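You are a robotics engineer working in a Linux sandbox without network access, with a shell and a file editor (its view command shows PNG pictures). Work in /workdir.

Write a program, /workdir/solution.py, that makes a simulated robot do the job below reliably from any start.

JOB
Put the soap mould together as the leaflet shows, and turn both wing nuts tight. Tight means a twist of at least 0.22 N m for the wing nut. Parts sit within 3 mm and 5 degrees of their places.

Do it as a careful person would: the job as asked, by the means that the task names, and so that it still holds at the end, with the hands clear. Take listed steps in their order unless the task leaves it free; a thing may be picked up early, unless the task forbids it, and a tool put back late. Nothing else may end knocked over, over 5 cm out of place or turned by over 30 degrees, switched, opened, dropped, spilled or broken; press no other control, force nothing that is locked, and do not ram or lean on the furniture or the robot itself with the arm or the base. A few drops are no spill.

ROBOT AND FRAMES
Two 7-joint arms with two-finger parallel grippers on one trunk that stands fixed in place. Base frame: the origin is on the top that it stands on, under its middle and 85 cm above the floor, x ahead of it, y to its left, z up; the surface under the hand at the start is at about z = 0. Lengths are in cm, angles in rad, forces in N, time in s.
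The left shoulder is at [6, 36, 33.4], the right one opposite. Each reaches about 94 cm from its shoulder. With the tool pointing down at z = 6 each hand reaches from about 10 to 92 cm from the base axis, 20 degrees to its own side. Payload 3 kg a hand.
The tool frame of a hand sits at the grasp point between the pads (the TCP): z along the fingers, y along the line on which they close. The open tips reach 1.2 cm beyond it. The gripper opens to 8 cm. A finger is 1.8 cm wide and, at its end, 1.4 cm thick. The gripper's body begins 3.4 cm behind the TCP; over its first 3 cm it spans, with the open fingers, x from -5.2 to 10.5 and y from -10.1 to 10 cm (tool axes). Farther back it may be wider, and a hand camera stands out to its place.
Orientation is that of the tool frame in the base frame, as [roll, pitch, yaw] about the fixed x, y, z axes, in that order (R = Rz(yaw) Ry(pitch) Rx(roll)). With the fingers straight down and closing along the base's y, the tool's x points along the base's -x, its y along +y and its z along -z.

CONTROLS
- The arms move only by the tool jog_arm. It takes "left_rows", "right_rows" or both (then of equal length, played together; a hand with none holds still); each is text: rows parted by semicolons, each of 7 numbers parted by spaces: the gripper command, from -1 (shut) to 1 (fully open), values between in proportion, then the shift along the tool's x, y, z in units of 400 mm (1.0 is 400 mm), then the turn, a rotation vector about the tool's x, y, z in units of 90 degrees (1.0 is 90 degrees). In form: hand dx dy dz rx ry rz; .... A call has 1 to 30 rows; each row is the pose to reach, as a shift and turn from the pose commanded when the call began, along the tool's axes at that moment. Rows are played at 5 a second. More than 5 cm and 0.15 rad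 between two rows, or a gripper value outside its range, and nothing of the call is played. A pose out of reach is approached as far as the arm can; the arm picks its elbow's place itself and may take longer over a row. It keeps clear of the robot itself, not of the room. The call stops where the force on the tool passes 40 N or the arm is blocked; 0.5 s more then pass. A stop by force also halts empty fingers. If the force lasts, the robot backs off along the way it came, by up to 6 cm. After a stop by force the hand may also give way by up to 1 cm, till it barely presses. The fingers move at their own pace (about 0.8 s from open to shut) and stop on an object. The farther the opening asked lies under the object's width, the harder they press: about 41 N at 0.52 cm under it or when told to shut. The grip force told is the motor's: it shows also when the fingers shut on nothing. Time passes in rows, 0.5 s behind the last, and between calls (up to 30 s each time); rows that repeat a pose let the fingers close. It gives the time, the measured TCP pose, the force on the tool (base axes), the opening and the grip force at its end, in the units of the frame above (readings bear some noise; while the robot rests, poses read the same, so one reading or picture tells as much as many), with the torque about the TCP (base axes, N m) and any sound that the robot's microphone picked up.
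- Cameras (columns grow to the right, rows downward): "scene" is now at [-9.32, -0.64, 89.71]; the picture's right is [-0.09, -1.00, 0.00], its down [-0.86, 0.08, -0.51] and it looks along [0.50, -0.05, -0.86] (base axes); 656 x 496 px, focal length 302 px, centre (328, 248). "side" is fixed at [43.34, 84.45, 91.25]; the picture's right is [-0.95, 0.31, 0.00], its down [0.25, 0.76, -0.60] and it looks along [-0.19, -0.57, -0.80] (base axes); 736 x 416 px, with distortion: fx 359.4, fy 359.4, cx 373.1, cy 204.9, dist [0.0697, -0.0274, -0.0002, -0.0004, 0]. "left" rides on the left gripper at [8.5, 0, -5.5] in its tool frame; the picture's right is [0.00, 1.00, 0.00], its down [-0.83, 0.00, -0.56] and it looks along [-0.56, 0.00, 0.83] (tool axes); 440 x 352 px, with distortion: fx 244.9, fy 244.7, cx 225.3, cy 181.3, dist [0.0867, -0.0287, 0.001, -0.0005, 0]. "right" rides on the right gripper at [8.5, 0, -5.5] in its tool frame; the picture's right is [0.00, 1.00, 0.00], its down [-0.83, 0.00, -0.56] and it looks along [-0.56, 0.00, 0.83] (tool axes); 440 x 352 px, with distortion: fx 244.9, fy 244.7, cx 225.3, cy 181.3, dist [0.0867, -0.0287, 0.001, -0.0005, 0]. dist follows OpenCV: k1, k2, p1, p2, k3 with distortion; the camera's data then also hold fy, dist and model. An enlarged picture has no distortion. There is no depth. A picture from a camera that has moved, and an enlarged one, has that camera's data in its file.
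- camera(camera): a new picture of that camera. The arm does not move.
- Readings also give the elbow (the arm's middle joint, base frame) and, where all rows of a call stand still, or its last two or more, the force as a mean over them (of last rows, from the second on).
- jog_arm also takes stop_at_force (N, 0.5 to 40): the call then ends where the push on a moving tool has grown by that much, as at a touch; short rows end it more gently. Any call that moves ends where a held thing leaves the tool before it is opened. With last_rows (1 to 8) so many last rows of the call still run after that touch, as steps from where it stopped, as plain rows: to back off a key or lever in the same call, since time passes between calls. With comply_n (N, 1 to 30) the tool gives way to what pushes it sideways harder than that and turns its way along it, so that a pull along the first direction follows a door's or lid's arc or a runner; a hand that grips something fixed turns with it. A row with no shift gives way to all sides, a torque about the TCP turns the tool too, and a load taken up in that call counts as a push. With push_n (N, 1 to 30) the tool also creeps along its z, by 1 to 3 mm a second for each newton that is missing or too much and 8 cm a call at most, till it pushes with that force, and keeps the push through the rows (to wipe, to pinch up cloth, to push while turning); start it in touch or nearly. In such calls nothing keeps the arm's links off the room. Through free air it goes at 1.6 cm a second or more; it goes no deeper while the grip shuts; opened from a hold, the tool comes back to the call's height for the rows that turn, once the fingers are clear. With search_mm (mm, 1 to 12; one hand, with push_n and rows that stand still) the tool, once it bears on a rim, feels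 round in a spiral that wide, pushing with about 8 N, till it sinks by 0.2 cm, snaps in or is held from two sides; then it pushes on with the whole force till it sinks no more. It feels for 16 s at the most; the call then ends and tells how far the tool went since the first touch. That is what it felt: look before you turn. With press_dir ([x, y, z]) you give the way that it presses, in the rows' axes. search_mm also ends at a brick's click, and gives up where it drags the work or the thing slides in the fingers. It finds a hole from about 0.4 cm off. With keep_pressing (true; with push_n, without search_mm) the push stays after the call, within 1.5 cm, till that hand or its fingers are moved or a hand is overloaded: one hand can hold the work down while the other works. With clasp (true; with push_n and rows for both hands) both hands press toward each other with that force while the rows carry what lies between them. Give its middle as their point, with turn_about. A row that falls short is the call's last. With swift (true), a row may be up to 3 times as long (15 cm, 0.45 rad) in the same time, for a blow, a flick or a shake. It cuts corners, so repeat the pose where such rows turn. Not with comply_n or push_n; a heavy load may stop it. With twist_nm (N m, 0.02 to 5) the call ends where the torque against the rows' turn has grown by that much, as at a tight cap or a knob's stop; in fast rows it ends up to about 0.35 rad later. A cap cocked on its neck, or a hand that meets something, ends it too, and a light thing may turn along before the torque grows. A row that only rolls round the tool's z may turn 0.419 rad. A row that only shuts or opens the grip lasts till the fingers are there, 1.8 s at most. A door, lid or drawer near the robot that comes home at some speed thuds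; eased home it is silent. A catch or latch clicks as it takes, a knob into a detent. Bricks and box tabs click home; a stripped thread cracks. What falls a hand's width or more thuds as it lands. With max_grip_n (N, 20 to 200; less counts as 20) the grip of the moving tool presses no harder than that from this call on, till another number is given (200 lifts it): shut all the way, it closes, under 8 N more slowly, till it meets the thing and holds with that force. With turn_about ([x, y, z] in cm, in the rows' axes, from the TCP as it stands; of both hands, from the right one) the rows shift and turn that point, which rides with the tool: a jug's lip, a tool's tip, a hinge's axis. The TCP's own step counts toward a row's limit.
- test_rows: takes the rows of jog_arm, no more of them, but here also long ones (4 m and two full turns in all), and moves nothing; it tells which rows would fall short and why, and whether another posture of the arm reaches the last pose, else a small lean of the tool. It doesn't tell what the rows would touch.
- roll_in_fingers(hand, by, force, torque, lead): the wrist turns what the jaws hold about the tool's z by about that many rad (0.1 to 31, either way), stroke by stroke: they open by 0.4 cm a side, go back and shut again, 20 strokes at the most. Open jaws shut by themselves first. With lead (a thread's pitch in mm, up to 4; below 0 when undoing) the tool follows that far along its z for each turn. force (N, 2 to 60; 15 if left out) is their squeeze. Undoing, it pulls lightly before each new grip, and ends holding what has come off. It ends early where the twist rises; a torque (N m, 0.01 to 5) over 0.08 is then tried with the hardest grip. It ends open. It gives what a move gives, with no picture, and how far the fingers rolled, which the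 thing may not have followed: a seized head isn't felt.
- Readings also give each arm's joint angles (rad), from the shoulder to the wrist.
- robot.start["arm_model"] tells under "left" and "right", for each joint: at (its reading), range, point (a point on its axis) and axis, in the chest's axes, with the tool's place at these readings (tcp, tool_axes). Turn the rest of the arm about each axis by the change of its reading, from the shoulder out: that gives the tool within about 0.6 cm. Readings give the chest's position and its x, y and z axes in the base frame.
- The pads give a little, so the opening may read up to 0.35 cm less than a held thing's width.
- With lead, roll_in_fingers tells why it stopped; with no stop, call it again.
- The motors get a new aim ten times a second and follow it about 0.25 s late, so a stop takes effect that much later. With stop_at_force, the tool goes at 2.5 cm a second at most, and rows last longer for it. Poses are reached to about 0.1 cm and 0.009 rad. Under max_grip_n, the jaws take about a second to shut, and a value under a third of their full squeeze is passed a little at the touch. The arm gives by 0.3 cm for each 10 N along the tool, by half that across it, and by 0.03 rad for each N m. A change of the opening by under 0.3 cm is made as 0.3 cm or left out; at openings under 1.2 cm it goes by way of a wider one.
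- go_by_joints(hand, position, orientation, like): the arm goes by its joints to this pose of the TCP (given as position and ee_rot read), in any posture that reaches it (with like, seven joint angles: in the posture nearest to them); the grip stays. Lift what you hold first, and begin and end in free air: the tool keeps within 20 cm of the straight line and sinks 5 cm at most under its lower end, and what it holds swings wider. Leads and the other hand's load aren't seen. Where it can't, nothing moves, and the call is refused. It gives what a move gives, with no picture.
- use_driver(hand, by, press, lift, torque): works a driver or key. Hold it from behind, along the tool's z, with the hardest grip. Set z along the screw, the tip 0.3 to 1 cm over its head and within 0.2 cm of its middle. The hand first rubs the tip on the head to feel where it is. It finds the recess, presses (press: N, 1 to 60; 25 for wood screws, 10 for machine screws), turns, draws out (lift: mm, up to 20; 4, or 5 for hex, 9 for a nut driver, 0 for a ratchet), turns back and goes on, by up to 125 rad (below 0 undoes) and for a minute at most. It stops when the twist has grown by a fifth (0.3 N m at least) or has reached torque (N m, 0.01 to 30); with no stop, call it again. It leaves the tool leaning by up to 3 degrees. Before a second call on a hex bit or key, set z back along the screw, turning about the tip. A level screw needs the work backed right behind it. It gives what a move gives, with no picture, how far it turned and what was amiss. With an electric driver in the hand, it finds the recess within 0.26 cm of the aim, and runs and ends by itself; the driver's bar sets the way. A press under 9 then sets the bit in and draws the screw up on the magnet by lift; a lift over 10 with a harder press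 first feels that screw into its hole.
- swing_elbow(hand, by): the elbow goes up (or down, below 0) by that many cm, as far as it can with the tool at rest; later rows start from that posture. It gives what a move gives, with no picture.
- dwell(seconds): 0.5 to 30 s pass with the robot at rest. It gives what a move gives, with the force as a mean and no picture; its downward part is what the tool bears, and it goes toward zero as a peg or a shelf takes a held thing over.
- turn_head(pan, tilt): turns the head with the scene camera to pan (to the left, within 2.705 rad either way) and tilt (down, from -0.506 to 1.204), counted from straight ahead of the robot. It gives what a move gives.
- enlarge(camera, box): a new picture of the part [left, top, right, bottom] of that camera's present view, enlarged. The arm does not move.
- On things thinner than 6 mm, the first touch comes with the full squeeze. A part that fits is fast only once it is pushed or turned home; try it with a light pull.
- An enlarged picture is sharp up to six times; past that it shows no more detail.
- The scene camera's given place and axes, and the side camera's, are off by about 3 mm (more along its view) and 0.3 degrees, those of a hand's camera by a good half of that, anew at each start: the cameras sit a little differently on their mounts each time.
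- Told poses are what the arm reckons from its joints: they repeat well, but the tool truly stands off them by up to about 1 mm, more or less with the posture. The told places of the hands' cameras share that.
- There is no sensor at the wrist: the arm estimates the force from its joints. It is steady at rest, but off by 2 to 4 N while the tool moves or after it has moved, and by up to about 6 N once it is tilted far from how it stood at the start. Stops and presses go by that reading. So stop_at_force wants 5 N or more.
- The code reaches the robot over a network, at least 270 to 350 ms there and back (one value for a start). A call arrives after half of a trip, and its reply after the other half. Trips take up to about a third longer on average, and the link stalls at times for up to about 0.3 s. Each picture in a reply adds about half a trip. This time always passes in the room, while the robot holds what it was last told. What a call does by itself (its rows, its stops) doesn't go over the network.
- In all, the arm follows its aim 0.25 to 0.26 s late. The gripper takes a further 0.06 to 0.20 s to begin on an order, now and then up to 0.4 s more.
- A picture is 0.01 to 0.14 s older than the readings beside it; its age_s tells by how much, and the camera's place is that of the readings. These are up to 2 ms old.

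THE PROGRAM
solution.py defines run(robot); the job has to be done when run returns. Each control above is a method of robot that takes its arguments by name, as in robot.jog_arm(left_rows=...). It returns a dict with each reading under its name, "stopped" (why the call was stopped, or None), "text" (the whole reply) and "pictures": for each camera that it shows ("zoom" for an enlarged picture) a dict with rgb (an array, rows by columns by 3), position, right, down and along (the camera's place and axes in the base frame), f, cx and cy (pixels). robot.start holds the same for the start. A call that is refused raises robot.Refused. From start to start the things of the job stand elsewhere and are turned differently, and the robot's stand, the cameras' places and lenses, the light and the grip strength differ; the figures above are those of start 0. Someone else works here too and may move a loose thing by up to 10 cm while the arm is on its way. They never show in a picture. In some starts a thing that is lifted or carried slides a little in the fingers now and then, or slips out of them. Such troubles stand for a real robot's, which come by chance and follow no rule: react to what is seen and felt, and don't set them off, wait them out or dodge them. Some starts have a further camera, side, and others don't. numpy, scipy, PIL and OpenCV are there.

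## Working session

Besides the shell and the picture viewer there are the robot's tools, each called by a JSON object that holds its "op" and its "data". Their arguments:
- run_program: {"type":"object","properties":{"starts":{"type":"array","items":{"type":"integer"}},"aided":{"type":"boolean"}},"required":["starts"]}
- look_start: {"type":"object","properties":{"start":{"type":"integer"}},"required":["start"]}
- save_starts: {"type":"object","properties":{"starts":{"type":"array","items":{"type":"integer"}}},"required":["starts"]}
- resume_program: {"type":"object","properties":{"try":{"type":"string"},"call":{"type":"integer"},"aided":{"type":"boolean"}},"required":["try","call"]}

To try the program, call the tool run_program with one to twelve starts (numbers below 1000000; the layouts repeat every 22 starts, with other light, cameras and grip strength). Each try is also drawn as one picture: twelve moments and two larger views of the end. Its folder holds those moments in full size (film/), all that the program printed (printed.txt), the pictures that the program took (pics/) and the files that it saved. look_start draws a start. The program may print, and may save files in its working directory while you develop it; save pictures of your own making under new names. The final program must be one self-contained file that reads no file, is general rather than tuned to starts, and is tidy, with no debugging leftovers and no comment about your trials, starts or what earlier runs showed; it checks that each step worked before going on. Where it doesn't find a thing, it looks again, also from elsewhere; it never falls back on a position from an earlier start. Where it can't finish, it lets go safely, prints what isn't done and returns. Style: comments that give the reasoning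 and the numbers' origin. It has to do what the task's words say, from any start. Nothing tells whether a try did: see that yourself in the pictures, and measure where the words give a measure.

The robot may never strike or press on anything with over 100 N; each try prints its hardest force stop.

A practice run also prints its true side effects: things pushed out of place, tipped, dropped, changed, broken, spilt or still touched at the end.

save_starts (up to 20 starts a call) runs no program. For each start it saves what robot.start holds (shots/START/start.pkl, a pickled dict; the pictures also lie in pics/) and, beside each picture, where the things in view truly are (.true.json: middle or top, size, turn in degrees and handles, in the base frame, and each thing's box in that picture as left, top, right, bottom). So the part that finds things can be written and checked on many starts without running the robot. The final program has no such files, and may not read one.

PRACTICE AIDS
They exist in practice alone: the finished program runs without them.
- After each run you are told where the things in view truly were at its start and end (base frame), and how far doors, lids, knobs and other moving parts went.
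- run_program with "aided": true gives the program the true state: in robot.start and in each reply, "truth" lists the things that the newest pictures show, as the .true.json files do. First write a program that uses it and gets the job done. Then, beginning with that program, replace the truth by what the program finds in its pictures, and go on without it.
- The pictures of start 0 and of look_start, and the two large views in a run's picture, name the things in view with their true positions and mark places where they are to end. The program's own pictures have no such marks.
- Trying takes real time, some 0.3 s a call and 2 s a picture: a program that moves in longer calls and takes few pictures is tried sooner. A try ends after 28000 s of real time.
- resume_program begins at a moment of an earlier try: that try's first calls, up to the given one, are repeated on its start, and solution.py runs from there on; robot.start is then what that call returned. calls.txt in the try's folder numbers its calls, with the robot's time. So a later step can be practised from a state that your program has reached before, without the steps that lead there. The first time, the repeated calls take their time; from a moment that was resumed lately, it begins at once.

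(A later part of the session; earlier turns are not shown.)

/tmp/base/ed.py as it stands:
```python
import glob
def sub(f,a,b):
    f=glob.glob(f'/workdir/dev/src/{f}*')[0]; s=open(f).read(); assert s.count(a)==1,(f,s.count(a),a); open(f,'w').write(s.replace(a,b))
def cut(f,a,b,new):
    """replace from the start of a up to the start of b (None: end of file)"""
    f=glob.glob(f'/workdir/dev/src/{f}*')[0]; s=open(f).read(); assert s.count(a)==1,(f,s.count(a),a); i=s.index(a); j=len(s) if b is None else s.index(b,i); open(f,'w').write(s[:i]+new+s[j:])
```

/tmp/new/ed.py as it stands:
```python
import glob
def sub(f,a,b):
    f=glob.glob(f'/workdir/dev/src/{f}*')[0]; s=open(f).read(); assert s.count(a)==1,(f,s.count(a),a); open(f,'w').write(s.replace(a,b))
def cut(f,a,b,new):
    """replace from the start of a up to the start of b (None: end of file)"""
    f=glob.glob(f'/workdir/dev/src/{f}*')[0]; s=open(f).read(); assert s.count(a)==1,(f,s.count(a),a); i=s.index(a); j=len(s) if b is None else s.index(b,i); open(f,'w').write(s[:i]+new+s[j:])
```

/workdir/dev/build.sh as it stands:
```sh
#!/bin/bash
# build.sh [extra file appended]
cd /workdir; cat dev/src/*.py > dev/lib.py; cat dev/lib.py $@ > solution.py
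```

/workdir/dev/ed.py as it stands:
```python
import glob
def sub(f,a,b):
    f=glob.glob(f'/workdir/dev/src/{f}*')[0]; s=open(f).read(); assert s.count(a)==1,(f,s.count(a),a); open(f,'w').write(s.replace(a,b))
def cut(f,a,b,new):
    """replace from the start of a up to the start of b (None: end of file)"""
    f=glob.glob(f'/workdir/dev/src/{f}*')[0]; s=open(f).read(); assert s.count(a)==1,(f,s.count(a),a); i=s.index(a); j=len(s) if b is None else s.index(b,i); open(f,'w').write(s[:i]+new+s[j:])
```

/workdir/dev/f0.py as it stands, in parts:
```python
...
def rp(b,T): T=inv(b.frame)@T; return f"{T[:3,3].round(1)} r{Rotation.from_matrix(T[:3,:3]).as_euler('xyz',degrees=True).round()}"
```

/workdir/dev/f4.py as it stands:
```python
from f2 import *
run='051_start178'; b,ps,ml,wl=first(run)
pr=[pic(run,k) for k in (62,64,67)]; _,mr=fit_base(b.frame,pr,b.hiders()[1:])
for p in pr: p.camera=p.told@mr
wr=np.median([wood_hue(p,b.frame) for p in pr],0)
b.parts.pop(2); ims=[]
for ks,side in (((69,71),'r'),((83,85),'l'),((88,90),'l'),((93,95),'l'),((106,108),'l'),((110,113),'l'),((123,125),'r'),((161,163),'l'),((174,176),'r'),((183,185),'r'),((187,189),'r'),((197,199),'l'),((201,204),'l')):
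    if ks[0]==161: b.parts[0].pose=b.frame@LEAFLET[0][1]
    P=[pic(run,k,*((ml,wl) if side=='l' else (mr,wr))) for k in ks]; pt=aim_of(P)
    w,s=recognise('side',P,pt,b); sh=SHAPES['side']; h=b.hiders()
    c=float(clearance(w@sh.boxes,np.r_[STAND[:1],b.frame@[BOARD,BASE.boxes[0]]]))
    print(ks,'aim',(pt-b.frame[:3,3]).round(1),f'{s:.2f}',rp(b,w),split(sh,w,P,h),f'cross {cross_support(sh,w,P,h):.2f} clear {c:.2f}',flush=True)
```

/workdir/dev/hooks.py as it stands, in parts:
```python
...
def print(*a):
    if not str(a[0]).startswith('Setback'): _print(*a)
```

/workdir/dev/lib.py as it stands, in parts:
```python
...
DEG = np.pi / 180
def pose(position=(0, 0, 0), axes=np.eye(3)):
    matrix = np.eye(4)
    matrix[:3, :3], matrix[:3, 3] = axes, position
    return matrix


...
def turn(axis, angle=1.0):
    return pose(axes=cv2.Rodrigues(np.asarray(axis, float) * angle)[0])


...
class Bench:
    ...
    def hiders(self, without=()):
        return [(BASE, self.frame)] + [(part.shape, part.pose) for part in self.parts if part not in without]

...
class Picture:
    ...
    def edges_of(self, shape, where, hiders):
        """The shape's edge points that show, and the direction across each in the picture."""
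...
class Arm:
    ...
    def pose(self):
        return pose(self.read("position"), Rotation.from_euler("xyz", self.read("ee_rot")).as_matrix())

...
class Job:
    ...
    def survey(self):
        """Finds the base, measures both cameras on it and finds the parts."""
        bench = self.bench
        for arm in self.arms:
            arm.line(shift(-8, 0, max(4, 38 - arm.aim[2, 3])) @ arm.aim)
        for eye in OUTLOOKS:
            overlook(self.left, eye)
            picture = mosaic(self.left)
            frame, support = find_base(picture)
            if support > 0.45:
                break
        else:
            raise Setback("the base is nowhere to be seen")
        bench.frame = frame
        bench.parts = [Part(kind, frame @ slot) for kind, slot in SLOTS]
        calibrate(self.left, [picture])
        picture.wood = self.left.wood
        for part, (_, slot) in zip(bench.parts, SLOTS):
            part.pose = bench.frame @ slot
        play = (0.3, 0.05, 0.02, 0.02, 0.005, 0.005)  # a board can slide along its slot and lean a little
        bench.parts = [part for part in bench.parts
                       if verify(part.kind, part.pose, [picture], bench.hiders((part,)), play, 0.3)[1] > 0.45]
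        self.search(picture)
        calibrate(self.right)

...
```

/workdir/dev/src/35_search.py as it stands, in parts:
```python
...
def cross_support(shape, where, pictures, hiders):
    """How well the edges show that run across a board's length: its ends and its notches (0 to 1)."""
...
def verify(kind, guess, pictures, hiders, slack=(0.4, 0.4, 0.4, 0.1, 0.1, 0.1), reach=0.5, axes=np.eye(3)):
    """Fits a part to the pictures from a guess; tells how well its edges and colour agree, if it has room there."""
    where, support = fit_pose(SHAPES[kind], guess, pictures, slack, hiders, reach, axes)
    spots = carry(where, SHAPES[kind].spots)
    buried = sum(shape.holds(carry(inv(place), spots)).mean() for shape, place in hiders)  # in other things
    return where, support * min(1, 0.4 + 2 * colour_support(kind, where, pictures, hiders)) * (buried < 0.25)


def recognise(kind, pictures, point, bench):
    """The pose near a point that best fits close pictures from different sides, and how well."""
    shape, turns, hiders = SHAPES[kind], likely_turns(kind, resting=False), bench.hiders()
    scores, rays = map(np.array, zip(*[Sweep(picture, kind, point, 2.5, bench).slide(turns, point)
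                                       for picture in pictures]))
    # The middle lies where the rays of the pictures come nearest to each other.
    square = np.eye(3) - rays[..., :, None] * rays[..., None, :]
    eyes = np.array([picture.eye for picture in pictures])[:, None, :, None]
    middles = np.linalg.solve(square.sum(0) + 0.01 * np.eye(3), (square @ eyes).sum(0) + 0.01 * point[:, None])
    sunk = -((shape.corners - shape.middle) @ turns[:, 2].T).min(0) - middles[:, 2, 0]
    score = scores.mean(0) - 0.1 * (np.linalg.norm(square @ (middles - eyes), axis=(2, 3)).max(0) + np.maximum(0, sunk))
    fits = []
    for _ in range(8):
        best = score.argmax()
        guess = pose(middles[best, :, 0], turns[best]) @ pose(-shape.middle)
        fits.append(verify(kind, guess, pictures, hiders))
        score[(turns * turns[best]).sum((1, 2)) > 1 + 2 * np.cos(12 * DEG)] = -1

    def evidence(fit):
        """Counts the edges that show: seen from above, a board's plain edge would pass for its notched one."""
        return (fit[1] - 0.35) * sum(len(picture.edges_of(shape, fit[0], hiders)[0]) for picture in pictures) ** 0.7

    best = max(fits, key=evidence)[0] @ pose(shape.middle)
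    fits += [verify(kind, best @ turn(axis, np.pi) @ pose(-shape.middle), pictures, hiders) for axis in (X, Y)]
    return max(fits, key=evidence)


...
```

```bash
cd /workdir && cat > /tmp/edit.py <<'EOF'
from ed import *
sub('35','''    fits = []
    for _ in range(8):
        best = score.argmax()
        guess = pose(middles[best, :, 0], turns[best]) @ pose(-shape.middle)
        fits.append(verify(kind, guess, pictures, hiders))
        score[(turns * turns[best]).sum((1, 2)) > 1 + 2 * np.cos(12 * DEG)] = -1

    def evidence(fit):
        """Counts the edges that show: seen from above, a board's plain edge would pass for its notched one."""
        return (fit[1] - 0.35) * sum(len(picture.edges_of(shape, fit[0], hiders)[0]) for picture in pictures) ** 0.7

    best = max(fits, key=evidence)[0] @ pose(shape.middle)
    fits += [verify(kind, best @ turn(axis, np.pi) @ pose(-shape.middle), pictures, hiders) for axis in (X, Y)]
    return max(fits, key=evidence)
''','''
    def fit_from(centred):
        """The base is of the sides' wood and has long edges like theirs: only ends and notches tell them apart."""
        where, support = verify(kind, centred @ pose(-shape.middle), pictures, hiders)
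        return where, support * (kind != "side" or cross_support(shape, where, pictures, hiders) > 0.33)

    def evidence(fit):
        """Counts the edges that show: seen from above, a board's plain edge would pass for its notched one."""
        return (fit[1] - 0.35) * sum(len(picture.edges_of(shape, fit[0], hiders)[0]) for picture in pictures) ** 0.7

    fits = []
    for _ in range(8):
        best = score.argmax()
        fits.append(fit_from(pose(middles[best, :, 0], turns[best])))
        score[(turns * turns[best]).sum((1, 2)) > 1 + 2 * np.cos(12 * DEG)] = -1
    best = max(fits, key=evidence)[0] @ pose(shape.middle)
    fits += [fit_from(best @ turn(axis, np.pi)) for axis in (X, Y)]
    return max(fits, key=evidence)
''')
sub('80',"bench.hiders((part,)), play, 0.3)[1] > 0.45]","bench.hiders((part,)), play, 0.3)[1] > 0.37]")
EOF
PYTHONPATH=dev:$PYTHONPATH python /tmp/edit.py
dev/py dev/f4.py 2>&1 | tail -20
cat > dev/f6.py <<'EOF'
from f2 import *
for run in sys.argv[1:]:
    try: F=fits(run)
    except Exception as e: print(run,'ERR',e); continue
    for f in F:
        if f.name!='recognise' or f.f[2][0]!='side': continue
        kind,P,pt,b=f.a; w,s=f.r; w2,s2=recognise(kind,P,pt,b)
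        if max(s,s2)>.4: print(run,f.n,f'was {s:.2f}',rp(b,w),f'now {s2:.2f}',rp(b,w2),flush=True)
EOF
R=$(ls runs/*/tape.pkl | cut -d/ -f2 | awk -F_ '$1>=28'); time dev/py dev/f6.py $R 2>&1 | tail -40
```

```text
(69, 71) aim [ 5.8 -1.5  3.1] 0.00 [ 5.3 -3.5  5.9] r[158.  -8. 104.] [(0.2, 177), (0.11, 64)] cross 0.07 clear -2.12
(83, 85) aim [-7.8 -0.5  2. ] 0.00 [-7.1  0.9  5. ] r[179.   1. -99.] [(0.18, 187), (0.18, 45)] cross 0.18 clear -2.89
(88, 90) aim [-5.7 -5.1  4.3] 0.00 [-9.3 -5.3  6.1] r[153. -11. 107.] [(0.13, 182), (0.13, 64)] cross 0.13 clear -3.17
(93, 95) aim [-6.5  6.7  5.8] 0.00 [-5.9  3.5  7.6] r[166.  14. -94.] [(0.38, 192), (0.1, 77)] cross 0.14 clear -1.47
(106, 108) aim [140.8 330.5 748.4] 0.00 [-79.  -52.1  93.3] r[ 90.   0. -90.] [(0, 0), (0, 0)] cross 0.00 clear 4.00
(110, 113) aim [-6.3 -9.6 23.5] 0.00 [ -4.5 -11.8  19.2] r[-57.  18.  70.] [(0.63, 15), (0.64, 4)] cross 0.00 clear 4.00
(123, 125) aim [-8.  -0.7 -3.5] 0.00 [-9.8  0.4  1.6] r[ 89.   2. 101.] [(0.19, 105), (0.13, 47)] cross 0.11 clear -2.06
(161, 163) aim [-6.7  0.6 -2. ] 0.00 [-9.3 -0.8  3.6] r[157.  -9.  95.] [(0.39, 162), (0.33, 29)] cross 0.12 clear -3.70
(174, 176) aim [-9.5  0.6 -0.4] 0.00 [-5.8  0.2  2.5] r[144.  -1. -90.] [(0.43, 201), (0.17, 19)] cross 0.17 clear -2.93
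(183, 185) aim [-7.8  0.2 -3. ] 0.00 [-9.   1.3 -0.2] r[-83.   0. -90.] [(0.69, 168), (0.41, 19)] cross 0.29 clear -1.04
(187, 189) aim [-6.4 -0.4  0.3] 0.00 [-9.6  0.4  1.1] r[-90.   5. -88.] [(0.43, 126), (0.1, 47)] cross 0.10 clear -2.70
(197, 199) aim [-7.6 -0.2  1.7] 0.00 [-7.2  1.   5.1] r[180.   0. -99.] [(0.19, 189), (0.19, 49)] cross 0.19 clear -2.59
(201, 204) aim [-5.8 -5.1  4.4] 0.00 [-3.1 -3.9  7.6] r[ 149.    5. -101.] [(0.13, 203), (0.08, 82)] cross 0.08 clear -0.63
030_start14 51 was 0.87 [-3.5 17.8  6.3] r[180.   0.  -0.] now 0.79 [-3.5 17.8  1.2] r[-0.  0. -0.]
030_start14 84 was 0.78 [-3.8 17.9  1.1] r[ -0.  -0. 180.] now 0.78 [-3.8 17.9  1.1] r[ -0.  -0. 180.]
032_start13 59 was 0.68 [-3.7 17.7  1.1] r[  0.  -0. 180.] now 0.68 [-3.7 17.8  1.1] r[  0.  -0. 180.]
032_start3 77 was 0.65 [-3.5 25.6  1.1] r[  -0.   -0. -180.] now 0.65 [-3.5 25.6  1.1] r[  -0.   -0. -180.]
032_start6 22 was 0.44 [-5.9 -4.4  5.2] r[ 144.   28. -105.] now 0.00 [-4.8 -4.3  5.1] r[ 153.    8. -104.]
032_start6 75 was 0.72 [-3.3 25.5  1.1] r[-0.  0.  0.] now 0.72 [-3.3 25.5  1.1] r[-0.  0.  0.]
032_start7 59 was 0.49 [ 0.7 -0.2  2.5] r[ 2. -0. 91.] now 0.49 [ 0.7 -0.2  2.5] r[ 2. -0. 91.]
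032_start7 101 was 0.56 [0.7 0.5 2.6] r[ 1.  0. 91.] now 0.56 [0.7 0.5 2.6] r[ -1.  -0. -90.]
033_start37 58 was 0.55 [ 4.5 -1.5  2.6] r[ 0.  0. 90.] now 0.55 [ 4.5 -1.5  2.6] r[ 0.  0. 90.]
036_start85 77 was 0.69 [-3.6 25.7  1.2] r[  0.  -0. 180.] now 0.68 [-3.6 25.7  1.2] r[  0.  -0. 180.]
037_start93 83 was 0.79 [-10.5   0.4   8.1] r[161.  -1.  90.] now 0.00 [-10.2  -0.8   7.1] r[159. -26. 100.]
037_start93 100 was 0.46 [-5.4  0.9  6.4] r[144.  -1. -90.] now 0.00 [-6.4  1.3  5.4] r[167.   1. -87.]
037_start93 117 was 0.50 [-4.9  0.4  6.9] r[145.  -0. -90.] now 0.00 [-5.8 -0.4  5.4] r[168.  -6. -94.]
037_start93 121 was 0.50 [-10.2  -0.5   7.1] r[159. -15.  96.] now 0.00 [-9.   1.1  7.7] r[161.  13.  79.]
037_start93 134 was 0.42 [-6.6 -0.   5.1] r[164.  -1. -90.] now 0.00 [-5.8  0.1  6.5] r[160.  12. -86.]
037_start93 189 was 0.78 [-2.8 23.6  2.2] r[   0.   -0. -172.] now 0.79 [-2.8 23.6  2.2] r[   0.   -0. -172.]
037_start93 193 was 0.76 [-2.8 23.6  2.2] r[   0.   -0. -172.] now 0.76 [-2.8 23.6  2.2] r[-0.  0.  8.]
037_start97 61 was 0.69 [-4.5 17.7  1.2] r[   0.   -0. -180.] now 0.69 [-4.5 17.7  1.2] r[   0.   -0. -180.]
044_start156 88 was 0.59 [-5.3 -1.5  6.4] r[153.  12. -95.] now 0.00 [-5.1 -1.7  6.9] r[153.  15. -97.]
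044_start156 167 was 0.44 [-6.3 -1.5  4.2] r[-142.    0.   90.] now 0.00 [-10.7  -2.6   3.5] r[112.   7.  98.]
044_start156 172 was 0.73 [-3.5 25.6  1.1] r[0. 0. 0.] now 0.73 [-3.5 25.6  1.1] r[  -0.   -0. -180.]
real	0m56.794s
user	0m56.615s
sys	0m2.029s
```

```bash
cd /workdir && dev/build.sh && wc -l solution.py && awk 'length>120' solution.py | wc -l && python -m pyflakes solution.py 2>&1 | head; python -c "import solution; print('ok')"; cp solution.py dev/solution_052.py; rm -rf dev/src_bak_052; cp -r dev/src dev/src_bak_052; grep -nE "open\(|pickle|truth|imwrite|TRACE" solution.py; df -h /workdir | tail -1
```

```text
2291 solution.py
0
python3.13: No module named pyflakes
ok
/dev/vda        252G   11G   71G  13% /
```

{"op": "run_program", "data": {"starts": [181,182,183,184,185,186,196,200]}}

```text
start 181: the program ran to its end; ended at 1178 s after 707 calls; force stops 0; side effects: none; picture: runs/052_start181/film.png
truly, at the start (base frame, cm): mould side middle [33.3, 23.8, 3.7], turned 0.0 degrees; mould side middle [33.3, 16.0, 3.7], turned 0.0 degrees; long divider middle [33.3, 19.9, 3.7], turned 0.0 degrees; mould end middle [35.3, -18.7, 3.4], turned 0.0 degrees; mould end middle [35.3, -22.0, 3.4], turned 0.0 degrees; cross divider middle [35.3, -24.9, 3.4], turned 0.0 degrees; cross divider middle [35.3, -27.6, 3.4], turned 0.0 degrees; cross divider middle [35.3, -30.3, 3.4], turned 0.0 degrees; clamp block middle [23.1, 8.1, 3.6], turned -90.0 degrees; clamp block middle [23.1, 0.1, 3.6], turned -90.0 degrees; wing nut middle [19.0, -25.4, 0.8], turned 171.0 degrees; wing nut middle [23.9, -10.0, 1.7], turned -8.0 degrees; stain spray trigger middle [50.3, 15.3, 18.3], turned to -0.0 degrees (shut 0.0, open 18.0);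 sprayer pump handle middle [63.0, 2.0, 24.1], slid to 0.0 (shut 0.0, open 9.0); stain spray middle [53.5, 15.8, 11.8], turned -170.0 degrees; battery charger plug middle [75.7, -24.0, 14.0], turned -90.0 degrees
truly, at the end (base frame, cm): mould side middle [30.9, -1.7, 4.6], turned 89.0 degrees; mould side middle [42.5, -1.9, 4.6], turned -91.0 degrees; long divider middle [36.7, -1.8, 4.6], turned -91.0 degrees; mould end middle [36.9, 7.0, 4.9], turned 179.0 degrees; mould end middle [36.6, -10.6, 4.9], turned -1.0 degrees; cross divider middle [36.8, -1.8, 4.9], turned -1.0 degrees; cross divider middle [36.8, 2.4, 4.9], turned 0.0 degrees; cross divider middle [36.7, -6.1, 4.9], turned 179.0 degrees; clamp block middle [36.9, 9.0, 5.4], turned 90.0 degrees; clamp block middle [36.5, -12.5, 5.4], turned -90.0 degrees; wing nut middle [19.0, -25.4, 0.8], turned 171.0 degrees; wing nut middle [36.8, 9.6, 9.1], turned -112.0 degrees; water pitcher middle [28.6, 74.0, 8.5], turned -125.0 degrees; hand-crank washer lid middle [52.8, 100.0, 24.0], turned to -0.0 degrees (shut 0.0, open 100.0); detergent pump middle [64.0, 73.0, 22.9], slid to -0.0 (shut 0.0, open 1.3); softener pump middle [64.0, 59.0, 22.9], slid to -0.0 (shut 0.0, open 1.3)
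truly, parts that move: stain spray trigger turns from 0 (shut) to 18 (open) degrees: -0 at the start, -0 to -0 on the way, -0 at the end; sprayer pump handle slides from 0 (shut) to 90 (open) mm: 0 at the start, 0 to 0 on the way, 0 at the end; charger lid turns from 0 (shut) to 100 (open) degrees: -0 at the start, -0 to -0 on the way, -0 at the end; grater drum turns from 0 (shut) to 360 (open) degrees: 0 at the start, 0 to 0 on the way, 0 at the end; sprayer vent button slides from 0 (shut) to 4 (open) mm: -0 at the start, -0 to -0 on the way, -0 at the end; sprayer trigger button slides from 0 (shut) to 4 (open) mm: -0 at the start, -0 to -0 on the way, -0 at the end; soap flaker crank turns from 0 (shut) to 360 (open) degrees: 0 at the start, 0 to 0 on the way, 0 at the end; softener pump slides from 0 (shut) to 13 (open) mm: -0 at the start, -0 to -0 on the way, -0 at the end
Setback: the left hand is held up on its way down
Setback: the left arm has no clear way
Setback: the left arm has no clear way
Setback: the left arm has no clear way
Setback: the left arm has no clear way
Setback: the left arm has no clear way
Setback: the left arm has no clear way
Setback: the left arm has no clear way
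Setback: the left arm has no clear way
Setback: the left arm has no clear way
Setback: the left arm has no clear way
Setback: the left arm has no clear way
Setback: the left arm has no clear way
Setback: the left arm has no clear way
Setback: the left arm has no clear way
Setback: the left arm has no clear way
Setback: the left arm has no clear way
Setback: the left arm has no clear way
Setback: the left arm has no clear way
Setback: the left arm has no clear way
Setback: the left arm has no clear way
Setback: the left arm has no clear way
Setback: the left arm has no clear way
Setback: the left arm has no clear way
Not done: the wing nut is not in. Steps left: wing nut.

start 182: the program ran to its end; ended at 1122 s after 591 calls; force stops 0; side effects: none; picture: runs/052_start182/film.png
truly, at the start (base frame, cm): mould side middle [33.3, 33.8, 3.7], turned 0.0 degrees; mould side middle [33.3, 26.0, 3.7], turned 0.0 degrees; long divider middle [33.3, 29.9, 3.7], turned 0.0 degrees; mould end middle [35.3, -8.7, 3.4], turned 0.0 degrees; mould end middle [35.3, -12.0, 3.4], turned 0.0 degrees; cross divider middle [35.3, -14.9, 3.4], turned 0.0 degrees; cross divider middle [35.3, -17.6, 3.4], turned 0.0 degrees; cross divider middle [35.3, -20.3, 3.4], turned 0.0 degrees; clamp block middle [23.1, 18.2, 3.6], turned -90.0 degrees; clamp block middle [16.2, -14.3, 1.3], turned 53.0 degrees; wing nut middle [18.9, -10.4, 0.8], turned 20.0 degrees; wing nut middle [24.9, 0.6, 1.7], turned -166.0 degrees; shutter crank middle [70.1, -18.0, 38.4], turned to 0.0 degrees (shut 0.0, open 360.0); sprayer pump handle middle [63.0, 12.0, 24.1], slid to 0.0 (shut 0.0, open 9.0); stain spray trigger middle [50.3, 25.3, 18.3], turned to -0.0 degrees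 (shut 0.0, open 18.0); sprayer trigger button middle [63.0, 6.2, 21.0], slid to -0.0 (shut 0.0, open 0.4)
truly, at the end (base frame, cm): mould side middle [30.8, 8.2, 4.6], turned 90.0 degrees; mould side middle [42.4, 8.1, 4.6], turned -90.0 degrees; long divider middle [36.6, 8.2, 4.6], turned -90.0 degrees; mould end middle [36.5, 17.0, 4.9], turned 0.0 degrees; mould end middle [36.5, -0.6, 4.9], turned -1.0 degrees; cross divider middle [36.5, 8.2, 4.9], turned -1.0 degrees; cross divider middle [36.5, 12.4, 4.9], turned 180.0 degrees; cross divider middle [36.5, 3.9, 4.9], turned 180.0 degrees; clamp block middle [36.6, 18.9, 5.4], turned 90.0 degrees; clamp block middle [36.6, -2.5, 5.4], turned -90.0 degrees; wing nut middle [36.7, 19.6, 9.1], turned 101.0 degrees; wing nut middle [36.6, -3.2, 9.1], turned -164.0 degrees; water pitcher middle [28.6, 84.0, 8.5], turned -125.0 degrees; softener pump middle [64.0, 69.0, 22.9], slid to -0.0 (shut 0.0, open 1.3); detergent pump middle [64.0, 83.0, 22.9], slid to -0.0 (shut 0.0, open 1.3); soap mould leaflet middle [47.4, 57.8, 13.3], turned -90.0 degrees
truly, parts that move: shutter crank turns from 0 (shut) to 360 (open) degrees: 0 at the start, 0 to 0 on the way, 0 at the end; sprayer pump handle slides from 0 (shut) to 90 (open) mm: 0 at the start, 0 to 0 on the way, 0 at the end; stain spray trigger turns from 0 (shut) to 18 (open) degrees: -0 at the start, -0 to -0 on the way, -0 at the end; sprayer trigger button slides from 0 (shut) to 4 (open) mm: -0 at the start, -0 to -0 on the way, -0 at the end; soap flaker crank turns from 0 (shut) to 360 (open) degrees: 0 at the start, 0 to 0 on the way, 0 at the end; grater drum turns from 0 (shut) to 360 (open) degrees: 0 at the start, 0 to 0 on the way, 0 at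 the end; flake drawer slides from 0 (shut) to 80 (open) mm: 0 at the start, 0 to 0 on the way, 0 at the end; softener pump slides from 0 (shut) to 13 (open) mm: -0 at the start, -0 to -0 on the way, -0 at the end
The mould is together and both wing nuts are tight.

start 183: the program ran to its end; ended at 1401 s after 722 calls; force stops 0; side effects: none; picture: runs/052_start183/film.png
truly, at the start (base frame, cm): mould side middle [33.3, 23.8, 3.7], turned 0.0 degrees; mould side middle [33.3, 16.0, 3.7], turned 0.0 degrees; long divider middle [33.3, 19.9, 3.7], turned 0.0 degrees; mould end middle [35.3, -18.7, 3.4], turned 0.0 degrees; mould end middle [24.5, -29.7, 3.1], turned 94.0 degrees; cross divider middle [35.3, -24.9, 3.4], turned 0.0 degrees; cross divider middle [35.3, -27.6, 3.4], turned 0.0 degrees; cross divider middle [35.3, -30.3, 3.4], turned 0.0 degrees; clamp block middle [23.1, 8.2, 3.6], turned -90.0 degrees; clamp block middle [16.5, -24.8, 1.3], turned 100.0 degrees; wing nut middle [23.1, -8.0, 2.0], turned -90.0 degrees; wing nut middle [24.2, -17.2, 1.7], turned -136.0 degrees; sprayer pump handle middle [63.0, 2.0, 24.1], slid to 0.0 (shut 0.0, open 9.0); sprayer trigger button middle [63.0, -3.8, 21.0], slid to -0.0 (shut 0.0, open 0.4); stain spray trigger middle [50.3, 15.3, 18.3], turned to -0.0 degrees (shut 0.0, open 18.0); shutter crank middle [70.1, -28.0, 38.4], turned to 0.0 degrees (shut 0.0, open 360.0)
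truly, at the end (base frame, cm): mould side middle [30.8, -1.9, 4.6], turned 90.0 degrees; mould side middle [42.4, -1.8, 4.6], turned -90.0 degrees; long divider middle [36.6, -1.8, 4.6], turned -90.0 degrees; mould end middle [36.7, -10.7, 4.9], turned 0.0 degrees; mould end middle [36.6, 7.0, 4.9], turned -180.0 degrees; cross divider middle [36.7, -1.9, 4.9], turned 0.0 degrees; cross divider middle [36.6, 2.3, 4.9], turned 0.0 degrees; cross divider middle [36.6, -6.1, 4.9], turned 180.0 degrees; clamp block middle [36.6, 9.0, 5.4], turned 90.0 degrees; clamp block middle [36.7, -12.6, 5.4], turned -90.0 degrees; wing nut middle [36.6, 9.6, 9.1], turned -83.0 degrees; wing nut middle [36.7, -13.2, 9.1], turned -137.0 degrees; water pitcher middle [28.6, 74.0, 8.5], turned -125.0 degrees; hand-crank washer lid middle [52.8, 100.0, 24.0], turned to -0.0 degrees (shut 0.0, open 100.0); detergent pump middle [64.0, 73.0, 22.9], slid to -0.0 (shut 0.0, open 1.3); softener pump middle [64.0, 59.0, 22.9], slid to -0.0 (shut 0.0, open 1.3)
truly, parts that move: sprayer pump handle slides from 0 (shut) to 90 (open) mm: 0 at the start, 0 to 0 on the way, 0 at the end; sprayer trigger button slides from 0 (shut) to 4 (open) mm: -0 at the start, -0 to -0 on the way, -0 at the end; stain spray trigger turns from 0 (shut) to 18 (open) degrees: -0 at the start, -0 to -0 on the way, -0 at the end; shutter crank turns from 0 (shut) to 360 (open) degrees: 0 at the start, 0 to 0 on the way, 0 at the end; grater drum turns from 0 (shut) to 360 (open) degrees: 0 at the start, 0 to 0 on the way, 0 at the end; soap flaker crank turns from 0 (shut) to 360 (open) degrees: 0 at the start, 0 to 0 on the way, 0 at the end; flake drawer slides from 0 (shut) to 80 (open) mm: 0 at the start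, 0 to 0 on the way, 0 at the end; softener pump slides from 0 (shut) to 13 (open) mm: -0 at the start, -0 to -0 on the way, -0 at the end
Setback: the right arm was stopped on its way: stopped (right hand): the held thing left the tool; the commanded pose is now the measured one
Setback: no side is to be seen
Setback: the side is no longer where it was
Setback: the left arm was stopped on its way: stopped (left hand): the held thing left the tool; the commanded pose is now the measured one
The mould is together and both wing nuts are tight.

start 184: the program ran to its end; ended at 956 s after 509 calls; force stops 0; side effects: none; picture: runs/052_start184/film.png
truly, at the start (base frame, cm): mould side middle [33.3, 28.8, 3.7], turned 0.0 degrees; mould side middle [33.3, 21.0, 3.7], turned 0.0 degrees; long divider middle [33.3, 24.9, 3.7], turned 0.0 degrees; mould end middle [35.3, -13.7, 3.4], turned 0.0 degrees; mould end middle [35.3, -17.0, 3.4], turned 0.0 degrees; cross divider middle [35.3, -19.9, 3.4], turned 0.0 degrees; cross divider middle [35.3, -22.6, 3.4], turned 0.0 degrees; cross divider middle [35.3, -25.3, 3.4], turned 0.0 degrees; clamp block middle [20.7, -16.9, 3.6], turned 175.0 degrees; clamp block middle [23.1, 5.2, 3.6], turned -90.0 degrees; wing nut middle [23.1, -3.0, 2.0], turned -90.0 degrees; wing nut middle [22.0, -25.0, 1.7], turned 78.0 degrees; stain spray trigger middle [50.3, 20.3, 18.3], turned to -0.0 degrees (shut 0.0, open 18.0); sprayer pump handle middle [63.0, 7.0, 24.1], slid to 0.0 (shut 0.0, open 9.0); stain spray middle [53.5, 20.8, 11.8], turned -170.0 degrees; sprayer trigger button middle [63.0, 1.2, 21.0], slid to -0.0 (shut 0.0, open 0.4)
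truly, at the end (base frame, cm): mould side middle [30.8, 3.3, 4.6], turned 90.0 degrees; mould side middle [42.4, 3.2, 4.6], turned -90.0 degrees; long divider middle [36.6, 3.2, 4.6], turned -90.0 degrees; mould end middle [36.7, 12.0, 4.9], turned 180.0 degrees; mould end middle [36.6, -5.6, 4.9], turned 0.0 degrees; cross divider middle [36.7, 3.2, 4.9], turned 0.0 degrees; cross divider middle [36.7, 7.4, 4.9], turned 0.0 degrees; cross divider middle [36.5, -0.9, 4.9], turned 180.0 degrees; clamp block middle [36.7, 14.0, 5.4], turned 90.0 degrees; clamp block middle [36.5, -7.5, 5.4], turned -90.0 degrees; wing nut middle [36.7, 14.6, 9.1], turned 38.0 degrees; wing nut middle [36.6, -8.2, 9.1], turned -22.0 degrees; water pitcher middle [28.6, 79.0, 8.5], turned -125.0 degrees; detergent pump middle [64.0, 78.0, 22.9], slid to -0.0 (shut 0.0, open 1.3); softener pump middle [64.0, 64.0, 22.9], slid to -0.0 (shut 0.0, open 1.3); hand-crank washer lid middle [52.8, 105.0, 24.0], turned to -0.0 degrees (shut 0.0, open 100.0)
truly, parts that move: stain spray trigger turns from 0 (shut) to 18 (open) degrees: -0 at the start, -0 to -0 on the way, -0 at the end; sprayer pump handle slides from 0 (shut) to 90 (open) mm: 0 at the start, 0 to 0 on the way, 0 at the end; sprayer trigger button slides from 0 (shut) to 4 (open) mm: -0 at the start, -0 to -0 on the way, -0 at the end; shutter crank turns from 0 (shut) to 360 (open) degrees: 0 at the start, 0 to 0 on the way, 0 at the end; grater drum turns from 0 (shut) to 360 (open) degrees: 0 at the start, 0 to 0 on the way, 0 at the end; soap flaker crank turns from 0 (shut) to 360 (open) degrees: 0 at the start, 0 to 0 on the way, 0 at the end; flake drawer slides from 0 (shut) to 80 (open) mm: 0 at the start, 0 to 0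 on the way, 0 at the end; softener pump slides from 0 (shut) to 13 (open) mm: -0 at the start, -0 to -0 on the way, -0 at the end
The mould is together and both wing nuts are tight.

start 185: the program ran to its end; ended at 1110 s after 555 calls; force stops 0; side effects: none; picture: runs/052_start185/film.png
truly, at the start (base frame, cm): mould side middle [33.3, 23.8, 3.7], turned 0.0 degrees; mould side middle [33.3, 16.0, 3.7], turned 0.0 degrees; long divider middle [33.3, 19.9, 3.7], turned 0.0 degrees; mould end middle [29.6, -18.6, 3.3], turned 179.0 degrees; mould end middle [35.3, -22.0, 3.4], turned 0.0 degrees; cross divider middle [35.3, -24.9, 3.4], turned 0.0 degrees; cross divider middle [35.3, -27.6, 3.4], turned 0.0 degrees; cross divider middle [35.3, -30.3, 3.4], turned 0.0 degrees; clamp block middle [23.1, 8.2, 3.6], turned -90.0 degrees; clamp block middle [23.1, 0.2, 3.6], turned -90.0 degrees; wing nut middle [19.3, -14.3, 1.0], turned 84.0 degrees; wing nut middle [21.5, -29.5, 1.7], turned -59.0 degrees; stain spray trigger middle [50.3, 15.3, 18.3], turned to -0.0 degrees (shut 0.0, open 18.0); stain spray middle [53.5, 15.8, 11.8], turned -170.0 degrees; sprayer pump handle middle [63.0, 2.0, 24.1], slid to 0.0 (shut 0.0, open 9.0); sprayer trigger button middle [63.0, -3.8, 21.0], slid to -0.0 (shut 0.0, open 0.4)
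truly, at the end (base frame, cm): mould side middle [31.0, -1.8, 4.6], turned 90.0 degrees; mould side middle [42.6, -1.9, 4.6], turned -90.0 degrees; long divider middle [36.8, -1.9, 4.6], turned -90.0 degrees; mould end middle [36.9, 7.0, 4.9], turned 0.0 degrees; mould end middle [36.7, -10.7, 4.9], turned 0.0 degrees; cross divider middle [36.8, -1.8, 4.9], turned 0.0 degrees; cross divider middle [36.8, 2.4, 4.9], turned 0.0 degrees; cross divider middle [36.8, -6.1, 4.9], turned 180.0 degrees; clamp block middle [36.8, 8.9, 5.4], turned 90.0 degrees; clamp block middle [36.7, -12.6, 5.4], turned -90.0 degrees; wing nut middle [36.8, 9.6, 9.1], turned -143.0 degrees; wing nut middle [36.7, -13.2, 9.1], turned -158.0 degrees; water pitcher middle [28.6, 74.0, 8.5], turned -125.0 degrees; hand-crank washer lid middle [52.8, 100.0, 24.0], turned to -0.0 degrees (shut 0.0, open 100.0); detergent pump middle [64.0, 73.0, 22.9], slid to -0.0 (shut 0.0, open 1.3); softener pump middle [64.0, 59.0, 22.9], slid to -0.0 (shut 0.0, open 1.3)
truly, parts that move: stain spray trigger turns from 0 (shut) to 18 (open) degrees: -0 at the start, -0 to -0 on the way, -0 at the end; sprayer pump handle slides from 0 (shut) to 90 (open) mm: 0 at the start, 0 to 0 on the way, 0 at the end; sprayer trigger button slides from 0 (shut) to 4 (open) mm: -0 at the start, -0 to -0 on the way, -0 at the end; charger lid turns from 0 (shut) to 100 (open) degrees: -0 at the start, -0 to -0 on the way, -0 at the end; soap flaker crank turns from 0 (shut) to 360 (open) degrees: 0 at the start, 0 to 0 on the way, 0 at the end; flake drawer slides from 0 (shut) to 80 (open) mm: 0 at the start, 0 to 0 on the way, 0 at the end; softener pump slides from 0 (shut) to 13 (open) mm: -0 at the start, -0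 to -0 on the way, -0 at the end; hand-crank washer lid turns from 0 (shut) to 100 (open) degrees: -0 at the start, -0 to -0 on the way, -0 at the end
The mould is together and both wing nuts are tight.

start 186: the program ran to its end; ended at 926 s after 492 calls; force stops 0; side effects: none; picture: runs/052_start186/film.png
truly, at the start (base frame, cm): mould side middle [33.3, 23.8, 3.7], turned 0.0 degrees; mould side middle [33.3, 16.0, 3.7], turned 0.0 degrees; long divider middle [33.3, 19.9, 3.7], turned 0.0 degrees; mould end middle [35.3, -18.7, 3.4], turned 0.0 degrees; mould end middle [35.3, -22.0, 3.4], turned 0.0 degrees; cross divider middle [35.3, -24.9, 3.4], turned 0.0 degrees; cross divider middle [35.3, -27.6, 3.4], turned 0.0 degrees; cross divider middle [35.3, -30.3, 3.4], turned 0.0 degrees; clamp block middle [23.1, 8.2, 3.6], turned -90.0 degrees; clamp block middle [19.8, -24.4, 3.6], turned 43.0 degrees; wing nut middle [23.1, -8.0, 2.0], turned -90.0 degrees; wing nut middle [20.4, -15.2, 1.7], turned 28.0 degrees; sprayer pump handle middle [63.0, 2.0, 24.1], slid to 0.0 (shut 0.0, open 9.0); sprayer trigger button middle [63.0, -3.8, 21.0], slid to -0.0 (shut 0.0, open 0.4); shutter crank middle [70.1, -28.0, 38.4], turned to 0.0 degrees (shut 0.0, open 360.0); stain spray trigger middle [50.3, 15.3, 18.3], turned to -0.0 degrees (shut 0.0, open 18.0)
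truly, at the end (base frame, cm): mould side middle [30.9, -1.9, 4.6], turned 89.0 degrees; mould side middle [42.5, -2.0, 4.6], turned -91.0 degrees; long divider middle [36.7, -1.9, 4.6], turned -91.0 degrees; mould end middle [36.8, 6.9, 4.9], turned 180.0 degrees; mould end middle [36.6, -10.7, 4.9], turned -1.0 degrees; cross divider middle [36.7, -1.9, 4.9], turned -1.0 degrees; cross divider middle [36.8, 2.3, 4.9], turned 0.0 degrees; cross divider middle [36.6, -6.1, 4.9], turned 179.0 degrees; clamp block middle [36.6, -12.6, 5.4], turned -91.0 degrees; clamp block middle [36.8, 8.9, 5.4], turned 90.0 degrees; wing nut middle [36.8, 9.6, 9.1], turned -87.0 degrees; wing nut middle [36.6, -13.2, 9.1], turned 134.0 degrees; water pitcher middle [28.6, 74.0, 8.5], turned -125.0 degrees; hand-crank washer lid middle [52.8, 100.0, 24.0], turned to -0.0 degrees (shut 0.0, open 100.0); detergent pump middle [64.0, 73.0, 22.9], slid to -0.0 (shut 0.0, open 1.3); softener pump middle [64.0, 59.0, 22.9], slid to -0.0 (shut 0.0, open 1.3)
truly, parts that move: sprayer pump handle slides from 0 (shut) to 90 (open) mm: 0 at the start, 0 to 0 on the way, 0 at the end; sprayer trigger button slides from 0 (shut) to 4 (open) mm: -0 at the start, -0 to -0 on the way, -0 at the end; shutter crank turns from 0 (shut) to 360 (open) degrees: 0 at the start, 0 to 0 on the way, 0 at the end; stain spray trigger turns from 0 (shut) to 18 (open) degrees: -0 at the start, -0 to -0 on the way, -0 at the end; soap flaker crank turns from 0 (shut) to 360 (open) degrees: 0 at the start, 0 to 0 on the way, 0 at the end; flake drawer slides from 0 (shut) to 80 (open) mm: 0 at the start, 0 to 0 on the way, 0 at the end; softener pump slides from 0 (shut) to 13 (open) mm: -0 at the start, -0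 to -0 on the way, -0 at the end; hand-crank washer lid turns from 0 (shut) to 100 (open) degrees: -0 at the start, -0 to -0 on the way, -0 at the end
The mould is together and both wing nuts are tight.

start 196: the program ran to its end; ended at 974 s after 519 calls; force stops 0; side effects: none; picture: runs/052_start196/film.png
truly, at the start (base frame, cm): mould side middle [28.3, 33.8, 3.7], turned 0.0 degrees; mould side middle [28.3, 26.0, 3.7], turned 0.0 degrees; long divider middle [28.3, 29.9, 3.7], turned 0.0 degrees; mould end middle [30.3, -8.7, 3.4], turned 0.0 degrees; mould end middle [19.5, -18.9, 3.1], turned -83.0 degrees; cross divider middle [30.3, -14.9, 3.4], turned 0.0 degrees; cross divider middle [30.3, -17.6, 3.4], turned 0.0 degrees; cross divider middle [30.3, -20.3, 3.4], turned 0.0 degrees; clamp block middle [18.1, 18.1, 3.6], turned -90.0 degrees; clamp block middle [18.1, 10.1, 3.6], turned -90.0 degrees; wing nut middle [14.0, -16.4, 1.0], turned -156.0 degrees; wing nut middle [18.1, -5.2, 2.0], turned -90.0 degrees; stain spray trigger middle [45.3, 25.3, 18.3], turned to -0.0 degrees (shut 0.0, open 18.0); shutter crank middle [65.1, -18.0, 38.4], turned to 0.0 degrees (shut 0.0, open 360.0); stain spray middle [48.5, 25.8, 11.8], turned -170.0 degrees; sprayer pump handle middle [58.0, 12.0, 24.1], slid to 0.0 (shut 0.0, open 9.0)
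truly, at the end (base frame, cm): mould side middle [25.9, 8.1, 4.6], turned 90.0 degrees; mould side middle [37.5, 8.1, 4.6], turned -90.0 degrees; long divider middle [31.7, 8.1, 4.6], turned -90.0 degrees; mould end middle [31.7, 16.9, 4.9], turned 0.0 degrees; mould end middle [31.8, -0.7, 4.9], turned -180.0 degrees; cross divider middle [31.8, 8.1, 4.9], turned -180.0 degrees; cross divider middle [31.8, 12.3, 4.9], turned -180.0 degrees; cross divider middle [31.7, 3.8, 4.9], turned -180.0 degrees; clamp block middle [31.8, 18.8, 5.4], turned 90.0 degrees; clamp block middle [31.8, -2.7, 5.4], turned -90.0 degrees; wing nut middle [31.7, -3.3, 9.1], turned -139.0 degrees; wing nut middle [31.8, 19.5, 9.1], turned -147.0 degrees; softener pump middle [59.0, 69.0, 22.9], slid to -0.0 (shut 0.0, open 1.3); detergent pump middle [59.1, 83.0, 22.9], slid to -0.0 (shut 0.0, open 1.3); water pitcher middle [23.6, 84.0, 8.5], turned -125.0 degrees; soap mould leaflet middle [42.4, 57.8, 13.3], turned -90.0 degrees
truly, parts that move: stain spray trigger turns from 0 (shut) to 18 (open) degrees: -0 at the start, -0 to -0 on the way, -0 at the end; shutter crank turns from 0 (shut) to 360 (open) degrees: 0 at the start, 0 to 0 on the way, 0 at the end; sprayer pump handle slides from 0 (shut) to 90 (open) mm: 0 at the start, 0 to 0 on the way, 0 at the end; sprayer trigger button slides from 0 (shut) to 4 (open) mm: -0 at the start, -0 to -0 on the way, -0 at the end; soap flaker crank turns from 0 (shut) to 360 (open) degrees: 0 at the start, 0 to 0 on the way, 0 at the end; flake drawer slides from 0 (shut) to 80 (open) mm: 0 at the start, 0 to 0 on the way, 0 at the end; softener pump slides from 0 (shut) to 13 (open) mm: -0 at the start, -0 to -0 on the way, -0 at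 the end; detergent pump slides from 0 (shut) to 13 (open) mm: -0 at the start, -0 to -0 on the way, -0 at the end
The mould is together and both wing nuts are tight.

start 200: the program ran to its end; ended at 1117 s after 569 calls; force stops 0; side effects: none; picture: runs/052_start200/film.png
truly, at the start (base frame, cm): mould side middle [33.3, 33.8, 3.7], turned 0.0 degrees; mould side middle [33.3, 26.0, 3.7], turned 0.0 degrees; long divider middle [33.3, 29.9, 3.7], turned 0.0 degrees; mould end middle [35.3, -8.7, 3.4], turned 0.0 degrees; mould end middle [35.3, -12.0, 3.4], turned 0.0 degrees; cross divider middle [35.3, -14.9, 3.4], turned 0.0 degrees; cross divider middle [35.3, -17.6, 3.4], turned 0.0 degrees; cross divider middle [35.3, -20.3, 3.4], turned 0.0 degrees; clamp block middle [23.1, 18.2, 3.6], turned -90.0 degrees; clamp block middle [23.8, -21.3, 3.6], turned 39.0 degrees; wing nut middle [24.7, -3.9, 1.7], turned -162.0 degrees; wing nut middle [20.8, -14.3, 1.7], turned -50.0 degrees; sprayer pump handle middle [63.0, 12.0, 24.1], slid to 0.0 (shut 0.0, open 9.0); stain spray trigger middle [50.3, 25.3, 18.3], turned to -0.0 degrees (shut 0.0, open 18.0); grater drum middle [38.0, -33.0, 13.5], turned to 0.0 degrees (shut 0.0, open 360.0); sprayer trigger button middle [63.0, 6.2, 21.0], slid to -0.0 (shut 0.0, open 0.4)
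truly, at the end (base frame, cm): mould side middle [30.8, 8.3, 4.6], turned 90.0 degrees; mould side middle [42.4, 8.3, 4.6], turned -90.0 degrees; long divider middle [36.6, 8.3, 4.6], turned -90.0 degrees; mould end middle [36.7, 17.1, 4.9], turned 0.0 degrees; mould end middle [36.6, -0.5, 4.9], turned 0.0 degrees; cross divider middle [36.6, 8.3, 4.9], turned 0.0 degrees; cross divider middle [36.7, 12.5, 4.9], turned 180.0 degrees; cross divider middle [36.7, 4.0, 4.9], turned 180.0 degrees; clamp block middle [36.7, 19.0, 5.4], turned 90.0 degrees; clamp block middle [36.6, -2.5, 5.4], turned -90.0 degrees; wing nut middle [36.6, -3.1, 9.1], turned 65.0 degrees; wing nut middle [36.7, 19.7, 9.1], turned 73.0 degrees; water pitcher middle [28.6, 84.0, 8.5], turned -125.0 degrees; softener pump middle [64.0, 69.0, 22.9], slid to -0.0 (shut 0.0, open 1.3); detergent pump middle [64.0, 83.0, 22.9], slid to -0.0 (shut 0.0, open 1.3); soap mould leaflet middle [47.4, 57.8, 13.3], turned -90.0 degrees
truly, parts that move: sprayer pump handle slides from 0 (shut) to 90 (open) mm: 0 at the start, 0 to 0 on the way, 0 at the end; stain spray trigger turns from 0 (shut) to 18 (open) degrees: -0 at the start, -0 to -0 on the way, -0 at the end; grater drum turns from 0 (shut) to 360 (open) degrees: 0 at the start, 0 to 0 on the way, 0 at the end; sprayer trigger button slides from 0 (shut) to 4 (open) mm: -0 at the start, -0 to -0 on the way, -0 at the end; shutter crank turns from 0 (shut) to 360 (open) degrees: 0 at the start, 0 to 0 on the way, 0 at the end; soap flaker crank turns from 0 (shut) to 360 (open) degrees: 0 at the start, 0 to 0 on the way, 0 at the end; flake drawer slides from 0 (shut) to 80 (open) mm: 0 at the start, 0 to 0 on the way, 0 at the end; softener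 pump slides from 0 (shut) to 13 (open) mm: -0 at the start, -0 to -0 on the way, -0 at the end
The mould is together and both wing nuts are tight.
```

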